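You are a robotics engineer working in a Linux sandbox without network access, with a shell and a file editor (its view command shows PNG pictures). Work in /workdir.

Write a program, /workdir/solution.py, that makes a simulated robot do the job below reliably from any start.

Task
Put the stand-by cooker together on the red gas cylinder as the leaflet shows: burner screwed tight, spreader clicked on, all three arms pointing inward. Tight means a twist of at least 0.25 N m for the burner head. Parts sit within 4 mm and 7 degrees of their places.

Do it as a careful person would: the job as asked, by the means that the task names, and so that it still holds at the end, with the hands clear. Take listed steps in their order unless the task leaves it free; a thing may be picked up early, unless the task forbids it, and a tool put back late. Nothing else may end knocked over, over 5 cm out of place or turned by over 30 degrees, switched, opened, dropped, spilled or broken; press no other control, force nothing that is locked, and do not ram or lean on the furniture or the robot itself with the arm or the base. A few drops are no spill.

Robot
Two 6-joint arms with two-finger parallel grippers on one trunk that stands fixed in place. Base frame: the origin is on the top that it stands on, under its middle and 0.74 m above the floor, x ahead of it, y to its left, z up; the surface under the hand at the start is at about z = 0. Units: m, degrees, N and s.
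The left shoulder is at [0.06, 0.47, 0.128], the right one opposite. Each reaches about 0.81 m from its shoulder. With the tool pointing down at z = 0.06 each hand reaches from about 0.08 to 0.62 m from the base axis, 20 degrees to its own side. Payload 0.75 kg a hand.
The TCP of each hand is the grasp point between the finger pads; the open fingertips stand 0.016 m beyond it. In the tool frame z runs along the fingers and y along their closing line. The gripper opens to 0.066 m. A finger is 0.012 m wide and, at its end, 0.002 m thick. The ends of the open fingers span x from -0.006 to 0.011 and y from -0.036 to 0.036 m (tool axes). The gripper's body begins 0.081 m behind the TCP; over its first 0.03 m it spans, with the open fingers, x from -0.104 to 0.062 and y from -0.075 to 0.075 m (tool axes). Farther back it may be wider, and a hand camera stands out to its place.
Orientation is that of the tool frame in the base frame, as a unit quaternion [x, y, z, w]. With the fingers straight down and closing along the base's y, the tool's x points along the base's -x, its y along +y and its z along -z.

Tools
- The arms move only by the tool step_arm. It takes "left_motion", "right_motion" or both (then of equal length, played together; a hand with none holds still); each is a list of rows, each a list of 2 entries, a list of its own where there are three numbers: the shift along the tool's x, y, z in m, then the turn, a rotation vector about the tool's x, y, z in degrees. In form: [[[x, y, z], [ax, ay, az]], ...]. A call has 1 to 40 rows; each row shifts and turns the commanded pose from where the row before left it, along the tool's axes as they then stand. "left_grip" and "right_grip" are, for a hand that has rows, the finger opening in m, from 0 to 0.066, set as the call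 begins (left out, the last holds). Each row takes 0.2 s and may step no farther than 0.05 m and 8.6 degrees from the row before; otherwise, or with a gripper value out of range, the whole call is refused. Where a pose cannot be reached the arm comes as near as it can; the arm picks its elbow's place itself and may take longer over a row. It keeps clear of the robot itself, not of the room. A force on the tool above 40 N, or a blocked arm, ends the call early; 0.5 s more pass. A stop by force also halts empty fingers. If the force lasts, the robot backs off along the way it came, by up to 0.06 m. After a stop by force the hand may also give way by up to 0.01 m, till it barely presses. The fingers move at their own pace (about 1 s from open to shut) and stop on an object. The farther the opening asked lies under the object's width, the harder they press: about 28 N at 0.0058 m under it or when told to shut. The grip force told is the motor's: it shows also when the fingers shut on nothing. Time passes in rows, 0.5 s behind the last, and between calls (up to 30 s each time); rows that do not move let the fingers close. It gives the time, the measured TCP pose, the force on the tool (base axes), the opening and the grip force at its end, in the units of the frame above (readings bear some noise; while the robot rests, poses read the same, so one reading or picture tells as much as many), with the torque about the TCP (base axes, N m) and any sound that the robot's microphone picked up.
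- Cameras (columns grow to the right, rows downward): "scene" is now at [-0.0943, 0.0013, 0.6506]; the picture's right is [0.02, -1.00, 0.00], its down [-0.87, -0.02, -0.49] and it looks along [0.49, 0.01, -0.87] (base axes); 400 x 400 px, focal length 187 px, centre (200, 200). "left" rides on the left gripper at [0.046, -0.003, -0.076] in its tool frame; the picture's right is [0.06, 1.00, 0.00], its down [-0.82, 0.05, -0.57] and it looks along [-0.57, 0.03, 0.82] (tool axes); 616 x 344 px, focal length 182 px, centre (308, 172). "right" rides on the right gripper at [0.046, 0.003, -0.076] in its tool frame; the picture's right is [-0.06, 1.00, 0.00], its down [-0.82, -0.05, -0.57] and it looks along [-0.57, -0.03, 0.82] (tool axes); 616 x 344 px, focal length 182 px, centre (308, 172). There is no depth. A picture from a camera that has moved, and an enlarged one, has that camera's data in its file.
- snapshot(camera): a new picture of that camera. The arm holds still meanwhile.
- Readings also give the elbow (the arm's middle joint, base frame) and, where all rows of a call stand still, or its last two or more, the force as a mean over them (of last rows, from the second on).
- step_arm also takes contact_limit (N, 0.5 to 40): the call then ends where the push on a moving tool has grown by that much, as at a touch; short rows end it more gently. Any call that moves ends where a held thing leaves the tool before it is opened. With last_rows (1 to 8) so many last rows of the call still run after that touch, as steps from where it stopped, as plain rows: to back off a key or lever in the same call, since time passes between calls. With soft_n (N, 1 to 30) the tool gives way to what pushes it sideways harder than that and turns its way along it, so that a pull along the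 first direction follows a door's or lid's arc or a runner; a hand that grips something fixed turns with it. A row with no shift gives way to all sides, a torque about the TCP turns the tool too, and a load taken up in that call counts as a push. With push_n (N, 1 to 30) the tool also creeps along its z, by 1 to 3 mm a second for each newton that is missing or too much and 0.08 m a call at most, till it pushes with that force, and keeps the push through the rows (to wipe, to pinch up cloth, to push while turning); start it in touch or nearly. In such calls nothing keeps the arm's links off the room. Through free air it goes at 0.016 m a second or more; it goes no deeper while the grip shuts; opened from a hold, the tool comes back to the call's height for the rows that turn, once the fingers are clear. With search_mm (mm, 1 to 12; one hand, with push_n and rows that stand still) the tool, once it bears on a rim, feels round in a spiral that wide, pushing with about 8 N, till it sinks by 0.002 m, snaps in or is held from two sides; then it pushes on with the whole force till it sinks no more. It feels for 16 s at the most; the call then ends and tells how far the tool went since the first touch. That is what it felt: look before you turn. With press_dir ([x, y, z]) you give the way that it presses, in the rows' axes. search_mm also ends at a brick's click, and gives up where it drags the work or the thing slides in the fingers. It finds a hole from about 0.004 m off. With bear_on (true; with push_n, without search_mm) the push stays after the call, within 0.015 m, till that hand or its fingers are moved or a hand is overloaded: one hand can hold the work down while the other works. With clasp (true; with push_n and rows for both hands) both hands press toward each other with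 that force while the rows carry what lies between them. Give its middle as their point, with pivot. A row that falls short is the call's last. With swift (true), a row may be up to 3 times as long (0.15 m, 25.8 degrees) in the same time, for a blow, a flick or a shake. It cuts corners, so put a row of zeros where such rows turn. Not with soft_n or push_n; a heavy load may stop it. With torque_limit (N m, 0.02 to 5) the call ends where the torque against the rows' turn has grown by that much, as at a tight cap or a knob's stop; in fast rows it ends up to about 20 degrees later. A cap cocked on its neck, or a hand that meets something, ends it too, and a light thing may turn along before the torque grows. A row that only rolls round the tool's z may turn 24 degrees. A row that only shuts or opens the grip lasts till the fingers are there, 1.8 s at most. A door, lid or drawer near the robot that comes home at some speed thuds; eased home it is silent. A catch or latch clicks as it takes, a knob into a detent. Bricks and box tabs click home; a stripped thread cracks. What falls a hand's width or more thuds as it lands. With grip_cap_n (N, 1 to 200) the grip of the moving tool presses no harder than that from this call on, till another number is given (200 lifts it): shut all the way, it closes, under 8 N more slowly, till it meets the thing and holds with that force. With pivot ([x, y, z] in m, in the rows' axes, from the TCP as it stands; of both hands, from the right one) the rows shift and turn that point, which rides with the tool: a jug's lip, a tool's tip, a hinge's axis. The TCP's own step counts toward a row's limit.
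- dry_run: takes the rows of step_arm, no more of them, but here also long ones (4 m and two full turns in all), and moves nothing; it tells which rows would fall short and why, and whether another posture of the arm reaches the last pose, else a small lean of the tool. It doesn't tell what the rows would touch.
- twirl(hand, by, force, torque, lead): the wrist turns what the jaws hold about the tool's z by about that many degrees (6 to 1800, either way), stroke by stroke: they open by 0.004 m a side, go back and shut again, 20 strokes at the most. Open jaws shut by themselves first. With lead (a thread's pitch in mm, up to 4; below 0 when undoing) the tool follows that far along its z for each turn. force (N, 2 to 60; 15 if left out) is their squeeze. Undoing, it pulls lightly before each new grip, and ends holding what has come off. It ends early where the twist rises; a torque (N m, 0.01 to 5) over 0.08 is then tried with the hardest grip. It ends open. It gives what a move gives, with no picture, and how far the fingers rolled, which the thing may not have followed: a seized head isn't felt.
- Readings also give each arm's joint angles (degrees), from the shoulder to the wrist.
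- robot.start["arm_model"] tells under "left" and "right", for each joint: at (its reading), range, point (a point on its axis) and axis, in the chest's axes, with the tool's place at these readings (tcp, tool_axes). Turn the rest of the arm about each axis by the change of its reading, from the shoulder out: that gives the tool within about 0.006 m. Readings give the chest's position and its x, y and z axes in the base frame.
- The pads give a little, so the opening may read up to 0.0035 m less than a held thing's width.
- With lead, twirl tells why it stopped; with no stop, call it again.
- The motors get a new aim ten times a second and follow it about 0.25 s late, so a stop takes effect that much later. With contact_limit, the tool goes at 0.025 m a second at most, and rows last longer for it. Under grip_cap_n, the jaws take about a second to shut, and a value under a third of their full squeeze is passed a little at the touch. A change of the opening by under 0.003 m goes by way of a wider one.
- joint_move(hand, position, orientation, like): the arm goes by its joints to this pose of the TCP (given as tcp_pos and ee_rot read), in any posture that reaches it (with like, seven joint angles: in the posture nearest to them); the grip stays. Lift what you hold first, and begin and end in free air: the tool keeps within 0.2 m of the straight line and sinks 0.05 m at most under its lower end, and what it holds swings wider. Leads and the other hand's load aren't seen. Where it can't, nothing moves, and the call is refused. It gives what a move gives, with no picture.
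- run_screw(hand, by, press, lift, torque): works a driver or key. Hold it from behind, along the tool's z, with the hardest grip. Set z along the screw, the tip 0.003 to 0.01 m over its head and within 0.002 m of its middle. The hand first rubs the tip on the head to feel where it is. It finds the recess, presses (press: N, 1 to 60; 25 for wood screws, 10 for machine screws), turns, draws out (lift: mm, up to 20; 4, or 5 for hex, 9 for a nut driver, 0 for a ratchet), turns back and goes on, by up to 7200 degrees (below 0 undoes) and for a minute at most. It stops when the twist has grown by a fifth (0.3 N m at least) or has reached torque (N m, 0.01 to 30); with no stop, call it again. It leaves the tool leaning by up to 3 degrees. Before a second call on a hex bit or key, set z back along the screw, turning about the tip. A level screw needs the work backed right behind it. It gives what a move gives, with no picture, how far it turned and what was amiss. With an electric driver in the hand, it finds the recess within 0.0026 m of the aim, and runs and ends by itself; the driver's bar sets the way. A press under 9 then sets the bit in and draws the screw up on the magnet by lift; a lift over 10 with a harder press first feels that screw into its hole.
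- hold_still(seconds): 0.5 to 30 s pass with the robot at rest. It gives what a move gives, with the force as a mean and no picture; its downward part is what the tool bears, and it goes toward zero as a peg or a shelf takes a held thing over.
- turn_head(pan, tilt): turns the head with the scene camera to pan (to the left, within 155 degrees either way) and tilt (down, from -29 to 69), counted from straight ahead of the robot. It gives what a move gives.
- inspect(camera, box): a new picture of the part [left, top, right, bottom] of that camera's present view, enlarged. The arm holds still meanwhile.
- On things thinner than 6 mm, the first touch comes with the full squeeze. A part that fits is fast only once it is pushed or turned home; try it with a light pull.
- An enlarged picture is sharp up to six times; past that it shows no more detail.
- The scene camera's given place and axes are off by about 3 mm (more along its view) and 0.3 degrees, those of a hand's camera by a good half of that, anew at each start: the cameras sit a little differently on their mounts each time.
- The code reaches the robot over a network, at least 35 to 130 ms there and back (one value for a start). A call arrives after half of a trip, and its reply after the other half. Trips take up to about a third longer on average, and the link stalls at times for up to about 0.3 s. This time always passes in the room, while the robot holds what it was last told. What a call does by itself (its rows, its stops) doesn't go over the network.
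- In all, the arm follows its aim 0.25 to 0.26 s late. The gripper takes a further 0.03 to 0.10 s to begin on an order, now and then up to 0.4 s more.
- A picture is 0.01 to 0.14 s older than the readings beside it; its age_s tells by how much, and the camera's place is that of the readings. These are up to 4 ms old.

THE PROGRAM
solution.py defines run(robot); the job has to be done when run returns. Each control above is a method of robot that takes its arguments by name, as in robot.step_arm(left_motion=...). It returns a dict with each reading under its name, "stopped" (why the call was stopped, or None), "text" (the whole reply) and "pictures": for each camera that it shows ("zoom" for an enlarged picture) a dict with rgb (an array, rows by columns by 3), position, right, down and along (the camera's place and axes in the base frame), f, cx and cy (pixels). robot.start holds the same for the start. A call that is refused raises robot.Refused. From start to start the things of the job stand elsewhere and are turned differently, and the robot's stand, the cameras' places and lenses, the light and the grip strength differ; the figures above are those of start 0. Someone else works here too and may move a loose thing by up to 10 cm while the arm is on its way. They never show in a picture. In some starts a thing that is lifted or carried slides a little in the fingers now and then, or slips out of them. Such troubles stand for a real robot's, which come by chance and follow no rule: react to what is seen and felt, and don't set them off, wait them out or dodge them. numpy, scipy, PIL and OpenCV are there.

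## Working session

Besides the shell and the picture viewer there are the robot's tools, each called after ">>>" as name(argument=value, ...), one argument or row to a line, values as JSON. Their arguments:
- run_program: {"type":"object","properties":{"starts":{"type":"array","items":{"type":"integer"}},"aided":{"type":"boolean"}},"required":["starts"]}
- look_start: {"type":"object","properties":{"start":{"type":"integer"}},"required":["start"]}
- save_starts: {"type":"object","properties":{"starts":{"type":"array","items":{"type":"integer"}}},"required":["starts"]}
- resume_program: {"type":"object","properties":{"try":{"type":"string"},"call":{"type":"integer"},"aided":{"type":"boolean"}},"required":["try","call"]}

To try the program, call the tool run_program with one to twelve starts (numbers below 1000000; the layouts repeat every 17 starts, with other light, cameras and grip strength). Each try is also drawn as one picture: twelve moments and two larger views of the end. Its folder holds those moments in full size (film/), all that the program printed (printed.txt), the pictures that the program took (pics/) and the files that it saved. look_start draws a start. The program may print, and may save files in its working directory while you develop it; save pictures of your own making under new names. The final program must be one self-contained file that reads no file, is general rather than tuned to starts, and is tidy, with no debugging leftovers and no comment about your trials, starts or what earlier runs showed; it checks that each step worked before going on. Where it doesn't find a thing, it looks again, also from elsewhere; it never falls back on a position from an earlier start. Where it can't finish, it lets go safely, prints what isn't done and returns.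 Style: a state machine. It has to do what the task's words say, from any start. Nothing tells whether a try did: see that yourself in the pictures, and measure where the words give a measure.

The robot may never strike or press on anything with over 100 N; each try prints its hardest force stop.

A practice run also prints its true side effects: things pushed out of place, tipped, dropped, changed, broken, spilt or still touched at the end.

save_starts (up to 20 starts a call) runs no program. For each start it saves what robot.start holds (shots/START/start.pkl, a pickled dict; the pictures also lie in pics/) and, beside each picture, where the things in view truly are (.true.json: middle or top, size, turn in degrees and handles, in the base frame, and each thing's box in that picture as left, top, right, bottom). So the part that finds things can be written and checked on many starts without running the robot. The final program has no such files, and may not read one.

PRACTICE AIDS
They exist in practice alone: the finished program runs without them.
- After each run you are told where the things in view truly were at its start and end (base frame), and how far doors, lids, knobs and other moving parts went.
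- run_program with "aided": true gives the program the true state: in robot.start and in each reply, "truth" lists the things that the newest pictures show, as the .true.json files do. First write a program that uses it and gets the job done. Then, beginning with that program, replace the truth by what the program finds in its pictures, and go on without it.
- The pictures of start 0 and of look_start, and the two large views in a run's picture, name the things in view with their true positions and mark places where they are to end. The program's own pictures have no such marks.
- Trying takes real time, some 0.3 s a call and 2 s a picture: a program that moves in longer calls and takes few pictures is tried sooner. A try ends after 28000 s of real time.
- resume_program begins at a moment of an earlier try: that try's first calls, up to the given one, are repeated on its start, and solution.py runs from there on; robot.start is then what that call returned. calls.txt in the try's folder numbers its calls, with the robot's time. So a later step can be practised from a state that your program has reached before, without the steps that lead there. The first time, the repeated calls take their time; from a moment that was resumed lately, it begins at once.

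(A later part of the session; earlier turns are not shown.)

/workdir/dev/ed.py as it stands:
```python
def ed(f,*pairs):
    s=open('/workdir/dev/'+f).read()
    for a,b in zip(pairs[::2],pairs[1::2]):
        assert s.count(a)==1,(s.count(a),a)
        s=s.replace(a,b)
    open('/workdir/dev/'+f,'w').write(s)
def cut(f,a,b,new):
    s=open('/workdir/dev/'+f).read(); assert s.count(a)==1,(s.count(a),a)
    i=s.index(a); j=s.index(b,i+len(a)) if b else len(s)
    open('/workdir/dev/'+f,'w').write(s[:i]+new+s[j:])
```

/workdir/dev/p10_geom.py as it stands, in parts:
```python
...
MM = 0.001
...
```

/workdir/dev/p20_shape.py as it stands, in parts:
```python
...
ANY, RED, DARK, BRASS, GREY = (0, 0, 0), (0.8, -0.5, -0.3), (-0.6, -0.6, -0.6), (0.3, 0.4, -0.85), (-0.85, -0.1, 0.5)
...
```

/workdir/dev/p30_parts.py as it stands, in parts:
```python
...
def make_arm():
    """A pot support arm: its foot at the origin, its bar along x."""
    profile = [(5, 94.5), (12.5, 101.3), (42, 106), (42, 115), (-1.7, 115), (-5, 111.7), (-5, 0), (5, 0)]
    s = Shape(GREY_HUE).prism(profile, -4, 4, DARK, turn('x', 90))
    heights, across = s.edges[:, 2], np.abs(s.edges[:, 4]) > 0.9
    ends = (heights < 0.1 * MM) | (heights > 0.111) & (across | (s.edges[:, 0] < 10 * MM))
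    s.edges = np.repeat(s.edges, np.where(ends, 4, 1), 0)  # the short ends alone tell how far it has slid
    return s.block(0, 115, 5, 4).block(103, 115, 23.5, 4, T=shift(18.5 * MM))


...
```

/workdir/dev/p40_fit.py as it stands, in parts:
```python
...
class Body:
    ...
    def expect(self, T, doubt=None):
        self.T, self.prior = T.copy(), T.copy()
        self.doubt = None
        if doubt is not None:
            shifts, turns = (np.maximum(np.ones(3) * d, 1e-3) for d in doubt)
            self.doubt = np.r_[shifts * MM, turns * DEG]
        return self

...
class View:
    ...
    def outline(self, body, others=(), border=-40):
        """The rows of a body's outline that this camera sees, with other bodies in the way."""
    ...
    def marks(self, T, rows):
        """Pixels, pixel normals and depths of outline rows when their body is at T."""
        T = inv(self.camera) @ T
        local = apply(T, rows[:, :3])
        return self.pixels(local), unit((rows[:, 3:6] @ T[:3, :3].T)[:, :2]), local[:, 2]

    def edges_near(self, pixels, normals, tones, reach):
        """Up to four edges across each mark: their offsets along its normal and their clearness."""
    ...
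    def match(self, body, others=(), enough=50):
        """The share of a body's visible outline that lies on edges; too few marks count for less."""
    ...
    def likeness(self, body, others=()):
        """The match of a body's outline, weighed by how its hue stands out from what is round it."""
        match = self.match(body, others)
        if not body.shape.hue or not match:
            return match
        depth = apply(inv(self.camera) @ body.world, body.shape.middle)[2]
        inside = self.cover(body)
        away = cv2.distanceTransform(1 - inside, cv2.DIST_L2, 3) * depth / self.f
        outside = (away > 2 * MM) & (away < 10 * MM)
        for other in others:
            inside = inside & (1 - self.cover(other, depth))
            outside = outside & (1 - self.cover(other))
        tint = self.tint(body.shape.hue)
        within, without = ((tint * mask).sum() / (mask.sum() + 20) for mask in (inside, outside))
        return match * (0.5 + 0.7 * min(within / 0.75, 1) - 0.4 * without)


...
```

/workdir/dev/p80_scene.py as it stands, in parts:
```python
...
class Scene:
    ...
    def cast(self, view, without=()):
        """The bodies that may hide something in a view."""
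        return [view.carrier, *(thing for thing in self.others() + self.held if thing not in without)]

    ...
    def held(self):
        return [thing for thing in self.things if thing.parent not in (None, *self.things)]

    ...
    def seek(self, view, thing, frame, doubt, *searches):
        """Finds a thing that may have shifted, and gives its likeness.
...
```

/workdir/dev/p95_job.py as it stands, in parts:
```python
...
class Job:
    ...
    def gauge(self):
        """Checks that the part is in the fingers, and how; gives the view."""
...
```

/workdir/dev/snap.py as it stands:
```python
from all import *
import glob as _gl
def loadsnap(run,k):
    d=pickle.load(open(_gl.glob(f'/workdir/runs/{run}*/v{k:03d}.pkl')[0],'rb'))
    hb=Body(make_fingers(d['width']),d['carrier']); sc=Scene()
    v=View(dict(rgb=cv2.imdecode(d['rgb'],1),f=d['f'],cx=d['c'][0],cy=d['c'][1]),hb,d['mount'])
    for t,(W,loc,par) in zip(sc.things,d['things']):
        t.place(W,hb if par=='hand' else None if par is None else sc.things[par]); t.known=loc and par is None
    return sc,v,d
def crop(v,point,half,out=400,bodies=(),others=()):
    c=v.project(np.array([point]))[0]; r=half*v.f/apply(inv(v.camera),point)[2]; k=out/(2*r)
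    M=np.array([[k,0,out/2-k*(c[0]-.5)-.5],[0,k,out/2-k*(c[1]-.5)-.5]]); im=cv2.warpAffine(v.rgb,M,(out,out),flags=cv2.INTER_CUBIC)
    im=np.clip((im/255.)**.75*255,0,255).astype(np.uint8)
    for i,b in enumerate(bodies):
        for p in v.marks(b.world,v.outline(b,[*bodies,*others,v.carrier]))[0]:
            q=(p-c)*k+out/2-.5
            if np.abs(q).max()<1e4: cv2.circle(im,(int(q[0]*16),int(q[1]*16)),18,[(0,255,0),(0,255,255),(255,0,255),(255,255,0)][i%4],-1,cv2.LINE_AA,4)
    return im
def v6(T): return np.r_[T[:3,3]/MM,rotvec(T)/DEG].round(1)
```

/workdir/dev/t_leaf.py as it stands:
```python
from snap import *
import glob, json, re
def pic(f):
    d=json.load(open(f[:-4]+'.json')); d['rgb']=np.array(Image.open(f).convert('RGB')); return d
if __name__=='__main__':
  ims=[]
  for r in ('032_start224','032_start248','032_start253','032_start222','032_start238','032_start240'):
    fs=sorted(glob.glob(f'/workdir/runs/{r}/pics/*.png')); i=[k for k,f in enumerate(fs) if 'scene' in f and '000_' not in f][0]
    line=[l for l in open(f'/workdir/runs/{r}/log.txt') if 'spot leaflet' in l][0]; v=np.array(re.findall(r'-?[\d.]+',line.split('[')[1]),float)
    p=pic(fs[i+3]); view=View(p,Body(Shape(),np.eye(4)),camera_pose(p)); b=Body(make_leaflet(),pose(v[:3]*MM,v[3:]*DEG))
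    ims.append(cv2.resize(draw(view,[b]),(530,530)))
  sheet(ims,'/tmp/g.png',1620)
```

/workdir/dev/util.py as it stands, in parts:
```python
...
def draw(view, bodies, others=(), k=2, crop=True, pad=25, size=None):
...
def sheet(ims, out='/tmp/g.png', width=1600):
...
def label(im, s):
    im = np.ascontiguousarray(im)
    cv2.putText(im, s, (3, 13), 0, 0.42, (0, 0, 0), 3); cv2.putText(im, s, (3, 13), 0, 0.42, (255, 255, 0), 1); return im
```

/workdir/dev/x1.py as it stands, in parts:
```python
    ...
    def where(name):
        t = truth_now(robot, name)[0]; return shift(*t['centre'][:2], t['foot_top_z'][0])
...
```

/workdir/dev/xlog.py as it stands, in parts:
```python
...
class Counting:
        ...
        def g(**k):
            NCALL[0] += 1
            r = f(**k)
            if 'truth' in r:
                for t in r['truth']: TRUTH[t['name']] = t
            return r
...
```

```bash
cd /workdir/dev; for r in 279 284 287 265; do echo "---- $r"; grep -E '^== (pick|lift)|gauge|JUMP|hoisted|^!!' ../runs/037_start$r/log.txt | grep -B5 '^!! lift.*\(slid\|holder\)' | cut -c1-170; done
```

```text
---- 279
== lift #201 t=433 real=819
  gauge 0.92 [-0.7 -0.  -0.2 -0.   0.8 -0. ] -> [-0.6 -0.1 -0.1 -0.1  1.3 -0. ] v060
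  hoisted False
  JUMP pot support arm stay 0.68 to 0.8
  gauge 0.8 [-0.6 -0.1 -0.1 -0.1  1.3 -0. ] -> [ 2.  -0.  13.8 -0.4  0.6 -0.3] v061
!! lift Setback('the pot support arm slid in the fingers')
--
== lift #312 t=640 real=1291
  gauge 0.94 [ 0.3  0.  -1.1 -0.   1.  -0. ] -> [ 0.4 -0.2 -1.  -0.3  1.3  0. ] v097
  hoisted False
  JUMP pot support arm stay 0.69 to 0.83
  gauge 0.83 [ 0.4 -0.2 -1.  -0.3  1.3  0. ] -> [ 3.1 -0.  12.8 -0.6  0.3 -0. ] v098
!! lift Setback('the pot support arm slid in the fingers')
--
== lift #338 t=689 real=1397
  gauge 0.94 [ 0.  -0.  -1.  -0.   0.9 -0. ] -> [ 0.2  0.1 -1.2  0.2  1.3 -0. ] v102
  hoisted False
  JUMP pot support arm stay 0.69 to 0.8
  gauge 0.8 [ 0.2  0.1 -1.2  0.2  1.3 -0. ] -> [ 3.9  0.2 10.3 -0.5  3.1 -0.8] v103
!! lift Setback('the pot support arm slid in the fingers')
--
== lift #364 t=736 real=1492
  gauge 0.96 [-1.4  0.  -0.9 -0.   0.7  0. ] -> [-1.3  0.  -1.   0.1  1.1 -0. ] v107
  hoisted False
  JUMP pot support arm stay 0.67 to 0.82
  gauge 0.82 [-1.3  0.  -1.   0.1  1.1 -0. ] -> [ 1.7  0.1 11.3 -0.3  1.3 -0.7] v108
!! lift Setback('the pot support arm slid in the fingers')
--
  gauge 0.86 [ 0.8 -0.   0.7  0.   0.9 -0. ] -> [ 0.7 -0.   0.8 -0.1  1.3  0.1] v128
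  hoisted False
  gauge 0.9 [ 0.7 -0.   0.8 -0.1  1.3  0.1] -> [ 0.2 -0.   1.4 -0.2  0.3  0.2] v129
  JUMP arm holder stay 0.53 to 0.66
  hoisted True
!! lift Setback('the holder came up with the arm')
---- 284
  gauge 1.12 [ 1.5 -0.  -0.2  1.1 -1.   0.2] -> [ 1.5 -0.  -0.1  1.2 -1.3  0.2] v064
== pick #281 t=576 real=1055 right pot support arm grasp[  0.   0.  66.   0. 170.   0.] place[-37.5 -65.    0.    0.    0.   60. ]
== lift #293 t=608 real=1090
  JUMP pot support arm stay 0.65 to 0.78
  gauge 0.78 [-0.9 -0.   0.4  0.   1.3 -0. ] -> [ 1.9 -0.  10.7 -0.3  2.9 -1.3] v075
!! lift Setback('the pot support arm slid in the fingers')
--
== lift #404 t=818 real=1523
  gauge 0.68 [-1.5  0.  -0.5 -0.   1.2  0. ] -> [-1.6 -0.1 -0.3 -0.1  1.4 -0.1] v111
  hoisted False
  JUMP pot support arm stay 0.63 to 0.79
  gauge 0.79 [-1.6 -0.1 -0.3 -0.1  1.4 -0.1] -> [ 1.4 -0.  10.9 -0.4  0.5 -0.8] v112
!! lift Setback('the pot support arm slid in the fingers')
--
== lift #430 t=868 real=1608
  gauge 0.63 [-1.1  0.  -0.6  0.   0.   0. ] -> [-1.3 -0.2 -0.7 -0.2  0.5  0.1] v116
  hoisted False
  JUMP pot support arm stay 0.33 to 0.68
  gauge 0.68 [-1.3 -0.2 -0.7 -0.2  0.5  0.1] -> [10.3 -0.1 17.  -0.2  4.3  0.2] v117
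!! lift Setback('the pot support arm slid in the fingers')
--
== lift #456 t=918 real=1675
  gauge 0.68 [-0.8  0.  -0.5 -0.   1.6  0. ] -> [-0.7 -0.  -0.3  0.2  1.7 -0.3] v121
  hoisted False
  JUMP pot support arm stay 0.64 to 0.8
  gauge 0.8 [-0.7 -0.  -0.3  0.2  1.7 -0.3] -> [ 1.9 -0.1 12.  -0.2 -0.6 -1. ] v122
!! lift Setback('the pot support arm slid in the fingers')
---- 287
== lift #433 t=776 real=1535
  gauge 0.87 [-2.  -0.  -0.4 -0.   1.3  0. ] -> [-2.1  0.1 -0.4  0.3  1.6 -0. ] v126
  hoisted False
  JUMP pot support arm stay 0.74 to 0.85
  gauge 0.85 [-2.1  0.1 -0.4  0.3  1.6 -0. ] -> [ 0.9  0.1 12.3  0.   0.2 -0.6] v127
!! lift Setback('the pot support arm slid in the fingers')
--
== lift #459 t=822 real=1622
  gauge 0.84 [-1.7 -0.   0.6 -0.   1.2  0. ] -> [-1.6 -0.   0.4 -0.3  1.5 -0.1] v131
  hoisted False
  JUMP pot support arm stay 0.71 to 0.82
  gauge 0.82 [-1.6 -0.   0.4 -0.3  1.5 -0.1] -> [ 1.4 -0.  13.4 -0.4  0.8 -0. ] v132
!! lift Setback('the pot support arm slid in the fingers')
---- 265
  gauge 0.74 [-1.4  0.   0.5  0.   1.1 -0. ] -> [-1.8 -0.1  0.7 -0.2  1.2  0.1] v071
  hoisted False
  gauge 0.63 [-1.8 -0.1  0.7 -0.2  1.2  0.1] -> [-2.2  0.1  0.9  0.3  1.3 -0.3] v072
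  JUMP arm holder stay 0.28 to 0.8
  hoisted True
!! lift Setback('the holder came up with the arm')
--
== lift #403 t=789 real=1459
  gauge 0.74 [-2.6  0.   0.8  0.   1.   0. ] -> [-3.  -0.1  0.9 -0.2  1.1  0.1] v109
  hoisted False
  JUMP pot support arm stay 0.55 to 0.75
  gauge 0.75 [-3.  -0.1  0.9 -0.2  1.1  0.1] -> [21.5  0.1 29.2 -0.5 -0.4  0.2] v110
!! lift Setback('the pot support arm slid in the fingers')
```

```bash
cd /workdir/dev; cat pm.py; python3 pm.py 530 037_start279:60,61 037_start284:111,112 037_start287:126,127; sed -n '/== pick #19[0-9]/,/!! lift/p' ../runs/037_start279/log.txt | grep -v "  J " | cut -c1-180 | head -40
```

```text
# pm.py width run:id ... -> /tmp/g.png   (overlay jpgs from several runs)
import sys,glob
sys.path.insert(0,'/workdir/dev')
from util import *
w=int(sys.argv[1]); ims=[]
for a in sys.argv[2:]:
    r,ids=a.split(':'); run=sorted(glob.glob(f'/workdir/runs/{r}'))[0]
    for x in ids.split(','):
        lo,_,hi=x.partition('-')
        for k in range(int(lo),int(hi or lo)+1):
            for f in glob.glob(f'{run}/v{k:03d}_*.jpg'):
                im=np.array(Image.open(f)); ims.append(label(cv2.resize(im,(w,int(w*im.shape[0]/im.shape[1])),interpolation=cv2.INTER_AREA),r[-7:]+' '+f.split('/')[-1][:-4]))
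sheet(ims,'/tmp/g.png',1620)
== pick #191 t=407 real=796 right pot support arm grasp[  0.   0.  66.   0. 170.   0.] place[-37.5 -65.    0.    0.    0.   60. ]
      #192 l join0  t=413 p=[275.   75.  278.1] F=[-4.6  9.8 -6.6] tw=0.01 r=80.2 w=55.9  
      #193 l step18  t=418 p=[201.3 455.7 334.1] F=[ 2.5 -0.8  4.6] tw=0.01 r=4.9 w=55.9  
      #194 r step22 {'right_grip': 0.021} t=422 p=[ 348.6 -119.5  156.9] F=[1.1 0.5 3.3] tw=0.03 r=-57.5 w=20.7  
     sweep 1x2205 1.7s [(0.85, [294.0, -122.0, 3.0]), (0.85, [294.0, -122.0, 3.0]), (0.77, [293.0, -122.0, 16.0])]
  sight arm holder [ 293.7 -122.3    3.2    0.2   -0.1  105.8] moved [-2.6  2.6  3.2] v057
      #196 r step5  t=425 p=[ 350.3 -119.5  159.5] F=[-4.6 -4.2 -2.5] tw=0.02 r=-58.6 w=20.7  
      #197 r step14  t=428 p=[ 348.  -111.4  105.7] F=[0.6 0.8 3.1] tw=0.06 r=-59.2 w=20.7  
  refine ['arm  [ 0.1 -0.2 -0.1  0.2 -0.   0. ]'] ho83 ar78 ar83 ar90 v058
      #199 r step8  t=431 p=[ 347.6 -107.3   84. ] F=[-0.2  0.1  3.4] tw=0.07 r=-59.3 w=20.7  
  refine ['arm  [ 0.2  0.   0.1 -0.1 -0.1 -0.1]'] ho81 ar83 ar79 ar92 v059
      #201 r step1 {'right_grip': 0} t=433 p=[ 347.4 -106.9   83.7] F=[1.1 1.  5.3] tw=0.02 r=-59.2 w=7.1  
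== lift #201 t=433 real=819
      #202 r step6  t=434 p=[ 347.3 -107.5   94.3] F=[ 0.2  1.1 -5.9] tw=-0.03 r=-58.6 w=7.1  
     sweep 25x53 5.7s [(0.92, [347.0, -107.0, 95.0]), (0.83, [347.0, -104.0, 96.0]), (0.82, [347.0, -107.0, 92.0])]
     sweep 25x901 5.9s [(0.93, [347.0, -107.0, 95.0]), (0.92, [347.0, -107.0, 94.0]), (0.59, [346.0, -103.0, 95.0])]
  gauge 0.92 [-0.7 -0.  -0.2 -0.   0.8 -0. ] -> [-0.6 -0.1 -0.1 -0.1  1.3 -0. ] v060
     sweep 1x1053 1.4s [(0.73, [293.0, -123.0, 2.0]), (0.73, [294.0, -123.0, 3.0]), (0.48, [294.0, -122.0, 14.0])]
  hoisted False
      #204 r step7  t=440 p=[ 347.8 -107.6  112.8] F=[-0.2  2.2 -5.9] tw=0.02 r=-58.1 w=7.1  
     sweep 25x53 4.7s [(0.8, [348.0, -107.0, 99.0]), (0.69, [348.0, -106.0, 113.0]), (0.57, [348.0, -107.0, 111.0])]
     sweep 25x901 4.4s [(0.69, [348.0, -106.0, 113.0]), (0.68, [348.0, -106.0, 113.0]), (0.68, [348.0, -107.0, 113.0])]
  JUMP pot support arm stay 0.68 to 0.8
  gauge 0.8 [-0.6 -0.1 -0.1 -0.1  1.3 -0. ] -> [ 2.  -0.  13.8 -0.4  0.6 -0.3] v061
      #206 r step7  t=445 p=[ 347.9 -107.5   96.6] F=[0.2 0.  2.4] tw=0.01 r=-58.2 w=7.1  
      #207 r step1 {'right_grip': 0.017} t=446 p=[ 347.9 -107.6   96.3] F=[0.3 1.5 2.9] tw=-0.01 r=-58.2 w=17.1  
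      #208 r step11  t=449 p=[ 352.7 -121.1  172.7] F=[ 0.6  0.7 -4.1] tw=-0.01 r=-57.8 w=17.1  
!! lift Setback('the pot support arm slid in the fingers')
```

View /tmp/g.png

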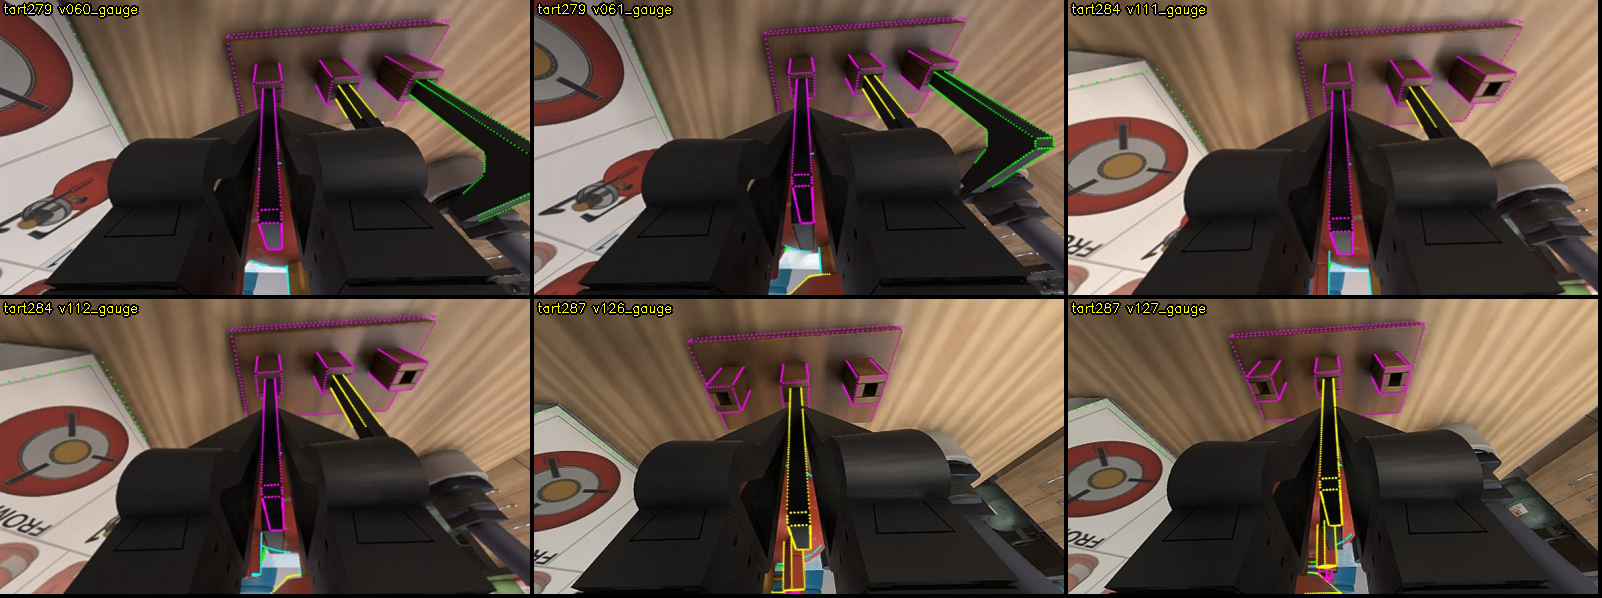

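```bash
cd /workdir/dev; cat > t_s4.py <<'E'
import os; os.environ['OMP_NUM_THREADS']=os.environ['OPENBLAS_NUM_THREADS']='1'
from snap import *
import sys
from multiprocessing import Pool
cv2.setNumThreads(1)
CASES=[('279',61,60),('279',98,97),('279',103,102),('279',108,107),('284',112,111),('284',122,121),('287',127,126),('287',132,131),('284',117,116),('265',110,109)]
def one(c):
    run,k,j=c; run='037_start'+run
    sc0,v0,d=loadsnap(run,j); T=sc0.held[0].T
    sc,v,d=loadsnap(run,k); part=sc.held[0]; part.expect(T); like0=v.likeness(part,sc.cast(v,[part])); like=sc.gauge(v,part,d['grasp'])
    return c,round(like0,2),round(like,2),((part.T-T)[:3,3]/MM).round(1).tolist(),draw(v,[part],sc.cast(v,[part]),size=(160,500),pad=25)
if __name__=='__main__':
    R=Pool(2).map(one,CASES)
    for r in R: print(*r[:-1])
    sheet([r[-1] for r in R])
E
python3 - <<'E'
from ed import *
ed('p30_parts.py',"""    ends = (heights < 0.1 * MM) | (heights > 0.111) & (across | (s.edges[:, 0] < 10 * MM))
    s.edges = np.repeat(s.edges, np.where(ends, 4, 1), 0)""","""    top = (heights > 0.105) & (across | (s.edges[:, 0] < 10 * MM) & (heights > 0.111))
    s.edges[top, 12:15] = GREY  # these faces catch the light
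    s.edges = np.repeat(s.edges, np.where(top | (heights < 0.1 * MM), 4, 1), 0)""")
E
python3 t_s4.py; python3 t_slide.py
```

```text
('279', 61, 60) 0.63 0.79 [1.4, 0.4, 14.3]
('279', 98, 97) 0.65 0.83 [1.6, 0.5, 14.0]
('279', 103, 102) 0.63 0.8 [6.1, 0.8, 10.8]
('279', 108, 107) 0.65 0.83 [3.6, 0.4, 12.2]
('284', 112, 111) 0.67 0.8 [2.2, 0.3, 11.3]
('284', 122, 121) 0.64 0.79 [3.7, 0.4, 10.3]
('287', 127, 126) 0.73 0.86 [1.9, 0.2, 12.7]
('287', 132, 131) 0.72 0.82 [3.9, 0.2, 12.2]
('284', 117, 116) 0.34 0.68 [15.5, 0.2, 15.1]
('265', 110, 109) 0.51 0.75 [22.9, 0.5, 29.5]
F still 22 / 22 like min 0.69 mean [0.82 0.07 0.2  0.16] sd [0.09 0.18 0.26 0.15]
F moved 18 / 22 like min 0.66 mean [ 0.81 -0.3   0.26  0.83] sd [0.1  0.78 0.33 1.17]
     tart232 68 lift 3 F 10 0.74 14.8 0.5 3.9
     tart262 69 lift 1 F 16 0.88 -1.6 3.5 2.3
     tart253 63 lift 2 F 24 0.65 -25.5 1.9 7.2
     tart234 68 lift 2 F 16 0.88 2.0 2.6 1.5
E still 32 / 32 like min 0.66 mean [ 0.83 -0.07  0.14  0.16] sd [0.07 0.23 0.16 0.14]
E moved 29 / 32 like min 0.7 mean [ 0.85 -0.    0.19  0.67] sd [0.07 0.74 0.3  0.52]
     tart271 86 carry 4 E 3 0.68 2.5 2.9 2.1
     tart237 103 lift 1 E 3 0.73 -2.5 2.7 2.7
     tart230 119 lift 2 E 24 0.68 3.5 3.9 3.7
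265: [(np.float64(0.63), np.float64(3.2), np.float64(12.0), np.float64(5.2)), (np.float64(0.66), np.float64(2.9), np.float64(10.7), np.float64(5.9))] 243
```

View /tmp/g.png

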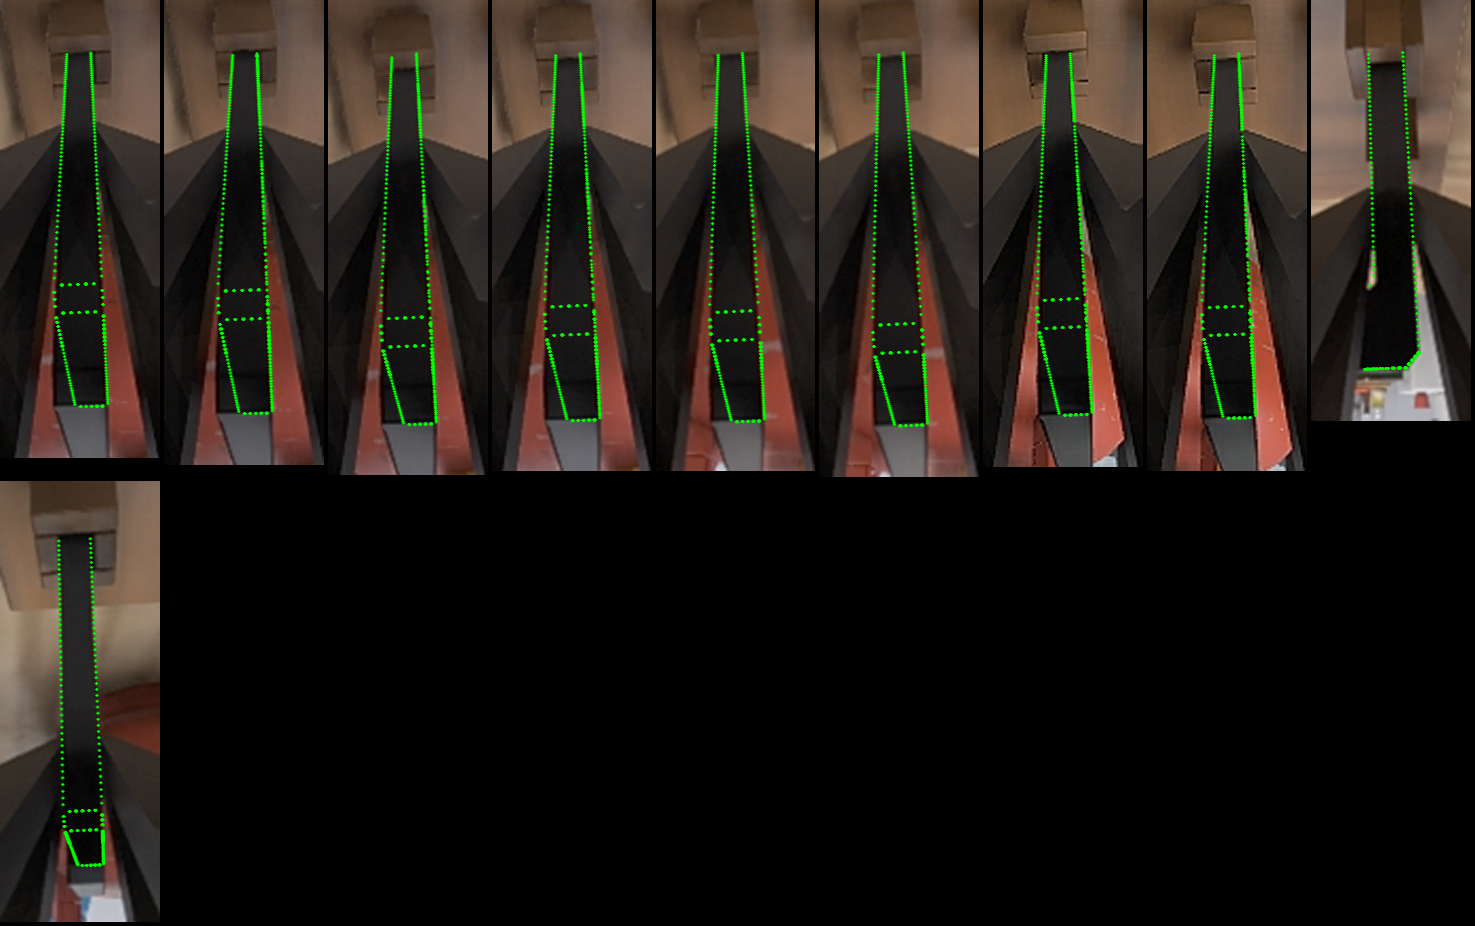

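```bash
cd /workdir/dev; cat > t_s5.py <<'E'
from snap import *
def scored(v,b,oth,size=(200,760),pad=25):
    rows=v.outline(b,oth); px,nr,dp=v.marks(b.world,rows); width=np.hypot(0.9,0.5*MM*v.f/dp)[:,None]
    o,c=v.edges_near(px,nr,rows[:,6:9],max(3.,2*width.max())); s=(np.minimum(2*c,1)*np.exp(-.5*(o/width)**2)).max(1)
    lo=np.maximum(px.min(0)-pad,0).astype(int); hi=np.minimum(px.max(0)+pad,v.size).astype(int); k=min(size[0]/(hi-lo)[0],size[1]/(hi-lo)[1])
    im=cv2.resize(v.rgb[lo[1]:hi[1],lo[0]:hi[0]],None,fx=k,fy=k,interpolation=cv2.INTER_CUBIC); im=((im/255.)**.6*255).astype(np.uint8)
    for p,x in zip(px,s): cv2.circle(im,tuple((((p-lo)*k-.5)*16).astype(int).tolist()),22,(int(255*(1-x)),int(255*x),0),-1,cv2.LINE_AA,4)
    return label(im,f'{v.match(b,oth):.2f} {v.likeness(b,oth):.2f}')
if __name__=='__main__':
  ims=[]
  for run,k,j in [('279',61,60),('284',112,111),('287',127,126),('265',110,109)]:
    run='037_start'+run
    sc0,v0,d=loadsnap(run,j); T=sc0.held[0].T; ims.append(scored(v0,sc0.held[0],sc0.cast(v0,sc0.held)))
    sc,v,d=loadsnap(run,k); part=sc.held[0]; part.expect(T); oth=sc.cast(v,[part]); g=d['grasp']
    sc.seek(v,part,g,((1.5,.4,1.5),(.7,2,.7))); ims.append(scored(v,part,oth))
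  sheet(ims,'/tmp/g.png',1650)
E
python3 t_s5.py
```

```text
(no output)
```

View /tmp/g.png

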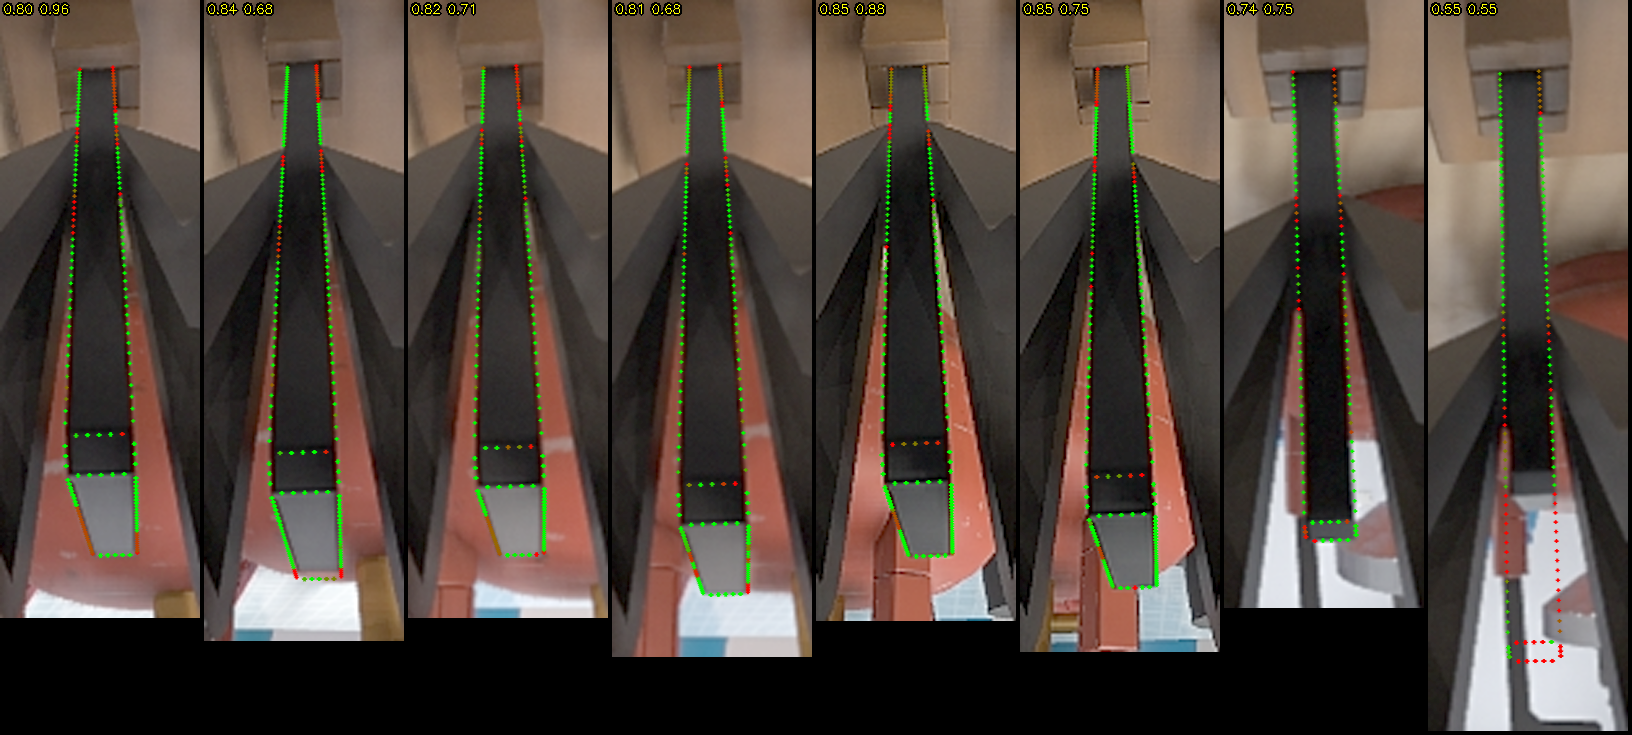

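```bash
cd /workdir/dev; python3 - <<'E'
from ed import *
ed('p40_fit.py',"""        outside = (away > 2 * MM) & (away < 10 * MM)
        for other in others:""","""        outside = ring = (away > 2 * MM) & (away < 10 * MM)
        for other in others:""",
"""        within, without = ((tint * mask).sum() / (mask.sum() + 20) for mask in (inside, outside))
""","""        within = (tint * inside).sum() / (inside.sum() + 20)
        without = (tint * outside).sum() / (max(outside.sum(), 0.6 * ring.sum()) + 20)
""")
E
python3 t_s4.py; python3 t_slide.py
```

```text
('279', 61, 60) 0.89 0.96 [-2.3, -0.0, 0.2]
('279', 98, 97) 0.92 0.97 [-2.0, 0.0, 0.2]
('279', 103, 102) 0.88 0.98 [-0.9, 0.1, 0.1]
('279', 108, 107) 0.91 0.97 [-1.2, 0.1, 0.0]
('284', 112, 111) 0.92 0.93 [-0.3, 0.0, 0.1]
('284', 122, 121) 0.9 0.95 [-0.8, 0.0, 0.4]
('287', 127, 126) 0.97 0.99 [0.0, 0.1, -0.0]
('287', 132, 131) 0.96 0.95 [-0.0, 0.1, 0.0]
('284', 117, 116) 0.47 0.89 [15.5, 0.2, 15.1]
('265', 110, 109) 0.57 0.81 [22.9, 0.5, 29.5]
F still 21 / 22 like min 0.86 mean [0.94 0.09 0.2  0.15] sd [0.05 0.17 0.26 0.13]
     tart237 85 lift 2 F 0 0.87 0.7 3.2 2.8
F moved 19 / 22 like min 0.86 mean [ 0.93 -0.18  0.27  0.62] sd [0.04 0.7  0.33 0.94]
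     tart232 68 lift 3 F 10 0.79 14.8 0.5 3.9
     tart262 69 lift 1 F 16 0.91 0.7 1.5 1.1
     tart234 68 lift 2 F 16 0.94 2.0 2.6 1.5
E still 32 / 32 like min 0.75 mean [ 0.92 -0.07  0.14  0.16] sd [0.06 0.23 0.16 0.14]
E moved 29 / 32 like min 0.78 mean [ 0.93 -0.05  0.19  0.6 ] sd [0.05 0.58 0.3  0.45]
     tart240 134 carry 4 E 10 0.84 6.7 0.3 5.8
     tart237 103 lift 1 E 3 0.97 -2.5 2.7 2.7
     tart230 119 lift 2 E 24 0.78 3.5 3.9 3.7
265: [(np.float64(0.83), np.float64(3.2), np.float64(12.0), np.float64(5.2)), (np.float64(0.93), np.float64(2.9), np.float64(10.7), np.float64(5.9))] 249
```

```bash
cd /workdir/dev; grep -nE 'spot|== ' ../runs/037_start257/log.txt | head -14 | cut -c1-160; sed -n '/spot wind shield/,/spot burner/p' ../runs/037_start257/log.txt | head -9 | cut -c1-200;  sed -n '/spot wind shield/,/spot burner/p' ../runs/035_start257/log.txt | head -9 | cut -c1-200; grep -B6 'spot burner head True' ../runs/037_start257/log.txt | cut -c1-200; ls ../runs/037_start257/pics | head -30; cat t_h3.py
```

```text
1:== survey #0 t=0 real=0
10:  spot leaflet True [524.6 100.    0.   -0.8  -0.1  -2.5]
13:  spot cylinder True [312.3  83.1  -6.1  -0.1   0.1  -8.6]
16:  spot tray True [371.6 562.9  -0.    0.6  -0.3   1.2]
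19:  spot arm holder True [ 352.5 -147.3    0.    -0.6   -0.5   75.7]
22:  spot wind shield True [ 71.1 162.4   0.   -0.3   0.7  -0. ]
29:  spot burner head False [0. 0. 0. 0. 0. 0.]
32:  spot flame spreader True [246.2 280.4   4.   -1.1   2.5  -0. ]
33:== calibrate #18 t=9 real=214
62:== choose #35 t=91 real=314
63:== pick #35 t=91 real=314 left wind shield grasp[ -55.    -0.    36.  -127.3  127.3    0. ] place[0. 0. 0. 0. 0. 0.]
78:== lift #44 t=121 real=340
85:== carry #46 t=124 real=349
96:== mate #50 t=140 real=376 left wind shield grasp[ -55.    -0.    36.  -127.3  127.3    0. ] place[0. 0. 0. 0. 0. 0.]
  spot wind shield True [ 71.1 162.4   0.   -0.3   0.7  -0. ]
     sweep 104x22101 24.4s [(0.44, [527.0, 252.0, 2.0]), (0.33, [482.0, 367.0, 9.0]), (0.29, [430.0, 313.0, 11.0])]
     sweep 104x441 10.6s [(0.29, [538.0, 249.0, 62.0]), (0.24, [530.0, 250.0, 2.0]), (0.23, [508.0, 241.0, 25.0])]
     sweep 104x441 8.2s [(0.36, [478.0, 364.0, 10.0]), (0.35, [466.0, 350.0, 11.0]), (0.34, [451.0, 323.0, 61.0])]
     sweep 104x22101 33.0s [(0.46, [527.0, 253.0, 2.0]), (0.33, [207.0, -350.0, 10.0]), (0.3, [138.0, -341.0, 8.0])]
     sweep 104x441 3.8s [(0.29, [198.0, -348.0, 8.0]), (0.29, [187.0, -342.0, 62.0]), (0.27, [207.0, -348.0, 10.0])]
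     sweep 104x441 6.1s [(0.28, [185.0, -346.0, 11.0]), (0.27, [163.0, -375.0, 17.0]), (0.25, [179.0, -334.0, 2.0])]
  spot burner head False [0. 0. 0. 0. 0. 0.]
  spot wind shield True [ 71.2 162.3   0.   -0.3   0.7  -0. ]
     sweep 104x22005 42.9s [(0.31, [429.0, 311.0, 10.0]), (0.29, [68.0, 303.0, 10.0]), (0.28, [447.0, 306.0, 12.0])]
     sweep 104x441 9.1s [(0.59, [464.0, 289.0, 9.0]), (0.55, [458.0, 285.0, 17.0]), (0.48, [450.0, 279.0, 25.0])]
  spot burner head True [464.2 288.7   9.3 -57.7  60.7  76.4]
  spot wind shield True [143.8 136.2   0.   -0.1   0.5  -0. ]
     sweep 104x441 4.1s [(0.57, [458.0, 285.0, 17.0]), (0.47, [450.0, 279.0, 25.0]), (0.46, [451.0, 279.0, 25.0])]
  spot burner head True [457.7 284.9  17.  -59.3  59.2  73.3]
  spot tray True [371.6 563.    0.    0.6  -0.3   1.3]
     sweep 45x289 2.0s [(0.78, [352.0, -147.0, 0.0]), (0.78, [352.0, -147.0, 0.0]), (0.78, [352.0, -147.0, 0.0])]
  spot arm holder True [ 352.  -147.     0.    -0.5   -0.3   75.6]
     sweep 104x22683 10.9s [(0.43, [527.0, 252.0, 2.0]), (0.33, [453.0, 322.0, 62.0]), (0.28, [59.0, 302.0, 9.0])]
     sweep 104x441 2.3s [(0.28, [538.0, 249.0, 62.0]), (0.24, [530.0, 248.0, 2.0]), (0.23, [537.0, 251.0, 61.0])]
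     sweep 104x441 2.1s [(0.58, [457.0, 285.0, 17.0]), (0.48, [451.0, 279.0, 25.0]), (0.35, [478.0, 364.0, 9.0])]
  spot burner head True [457.2 284.5  17.2 -59.2  58.8  73.6]
000_left.json
000_left.png
000_right.json
000_right.png
000_scene.json
000_scene.png
007_scene.json
007_scene.png
008_zoom.json
008_zoom.png
009_zoom.json
009_zoom.png
010_zoom.json
010_zoom.png
011_zoom.json
011_zoom.png
012_zoom.json
012_zoom.png
014_zoom.json
014_zoom.png
016_zoom.json
016_zoom.png
017_zoom.json
017_zoom.png
019_zoom.json
019_zoom.png
020_zoom.json
020_zoom.png
022_zoom.json
022_zoom.png
from snap import *
from t_leaf import pic
import time
ims=[]
def go(f,T):
    p=pic(f); cam=Body(Shape(),np.eye(4)); view=View(p,cam,camera_pose(p))
    cam.place(pose(-view.camera[:3,2]*(-0.0067)/view.camera[2,2]))
    h=Head(); t=time.time()
    r=sweep(view,h.shape,h.rests_near(T),around(0.02,0.002),0.002,((4,4,0),h.sway),[cam],level=True)
    print(f'{time.time()-t:.1f}',[(round(float(m),2),round(angle(b.T[:3,2],UP))) for m,b in r])
    ims.append(draw(view,[r[0][1]],size=(300,300)))
for k in (316,317): go(f'/workdir/runs/034_start224/pics/{k}_zoom.png',shift(0.115,0.226,0.0))
for run,k in (('032_start224',29),('032_start240',25),('034_start224',9),('034_start224',14),('034_start224',18),('032_start222',None),('032_start230',None),('032_start234',None)):
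    if k is None: k=int(sorted(glob.glob(f'/workdir/runs/{run}/v*_sight_burnerhead.jpg'))[0].split('/')[-1][1:4])
    sc,v,d=loadsnap(run,k); h=sc.head; t=time.time()
    r=sweep(v,h.shape,h.stances[1:],around(0.02,0.002,0.008),0.002,(3,h.sway),sc.cast(v,[h]),8)
    print(run,k,round(angle(h.T[:3,2],UP)),f'{time.time()-t:.1f}',[(round(float(m),2),round(angle(b.T[:3,2],UP))) for m,b in r])
    ims.append(draw(v,[r[0][1]],size=(300,300)))
sheet(ims)
```

```bash
cd /workdir/dev; sed -n '/== search #70/,/!!/p' ../runs/037_start257/log.txt | grep -E '#[0-9]+ ' | cut -c1-100 | head -20; sed -n '70,100p' ../runs/037_start257/calls.txt | grep snap; ls ../runs/037_start257/pics | grep -E '(left|right).png' | head -24 | tr '\n' ' '; cat t_leaf.py | head -12
```

```text
== search #70 t=160 real=414
      #71 l step25  t=169 p=[464.1 183.8 224.7] F=[-8.4  4.8 -4.8] tw=0.01 r=-28.5 w=17.8  
      #73 l step13  t=181 p=[433.1 248.9 235. ] F=[ 8.2 -5.8  2.6] tw=-0.02 r=29.7 w=17.8  
      #75 l step18  t=194 p=[450.5 106.9 200.8] F=[-5.   3.1 -0.4] tw=-0.05 r=-61.2 w=17.8  
      #77 l step19  t=206 p=[201.5 459.9 333.6] F=[ 3.1 -0.3  3.5] tw=-0.03 r=5.6 w=17.8  
      #78 r step15  t=209 p=[ 437.1 -208.6  233.1] F=[-9.2 -5.3 -4.5] tw=-0.01 r=4.0 w=65.8  
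      #80 r step15  t=222 p=[ 203.1 -457.3  334.1] F=[3.  0.3 4.3] tw=-0.02 r=6.2 w=65.8  
      #81 l step12  t=225 p=[183.8 249.  235.6] F=[ 1.1 -0.9  3.2] tw=-0.01 r=59.8 w=17.8  
      #84 l step12  t=243 p=[202.7 460.4 332.9] F=[ 1.  -0.4 -4.8] tw=0.01 r=5.3 w=17.8  
      #85 r step19  t=247 p=[195.  -16.2 234.4] F=[-2.8 -7.6 -2.9] tw=0.01 r=-1.9 w=65.8  
      #87 r step15  t=263 p=[ 184.8 -202.1  234.2] F=[3.1 6.3 4.2] tw=0.05 r=64.1 w=65.8  
72 168.7 s snapshot
74 181.3 s snapshot
76 193.8 s snapshot
79 209.3 s snapshot
82 225.3 s snapshot
86 247.4 s snapshot
88 262.9 s snapshot
93 284.6 s snapshot
000_left.png 000_right.png 026_right.png 028_right.png 031_right.png 033_right.png 038_left.png 040_left.png 043_left.png 045_left.png 090_left.png 093_left.png 096_left.png 100_right.png 104_left.png 109_right.png 112_right.png 131_left.png 134_left.png 136_left.png 140_right.png 144_left.png 150_right.png 152_right.png from snap import *
import glob, json, re
def pic(f):
    d=json.load(open(f[:-4]+'.json')); d['rgb']=np.array(Image.open(f).convert('RGB')); return d
if __name__=='__main__':
  ims=[]
  for r in ('032_start224','032_start248','032_start253','032_start222','032_start238','032_start240'):
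    fs=sorted(glob.glob(f'/workdir/runs/{r}/pics/*.png')); i=[k for k,f in enumerate(fs) if 'scene' in f and '000_' not in f][0]
    line=[l for l in open(f'/workdir/runs/{r}/log.txt') if 'spot leaflet' in l][0]; v=np.array(re.findall(r'-?[\d.]+',line.split('[')[1]),float)
    p=pic(fs[i+3]); view=View(p,Body(Shape(),np.eye(4)),camera_pose(p)); b=Body(make_leaflet(),pose(v[:3]*MM,v[3:]*DEG))
    ims.append(cv2.resize(draw(view,[b]),(530,530)))
  sheet(ims,'/tmp/g.png',1620)
```

```bash
cd /workdir/dev; python3 - <<'E'
from util import *
d='/workdir/runs/037_start257/pics/'
ims=[label(np.array(Image.open(d+f).convert('RGB')),f) for f in ('008_zoom.png','090_left.png','093_left.png','096_left.png')]
ims[0]=cv2.resize(ims[0],(688,688)) 
sheet(ims,'/tmp/g.png',1400)
E
```

```text
(no output)
```

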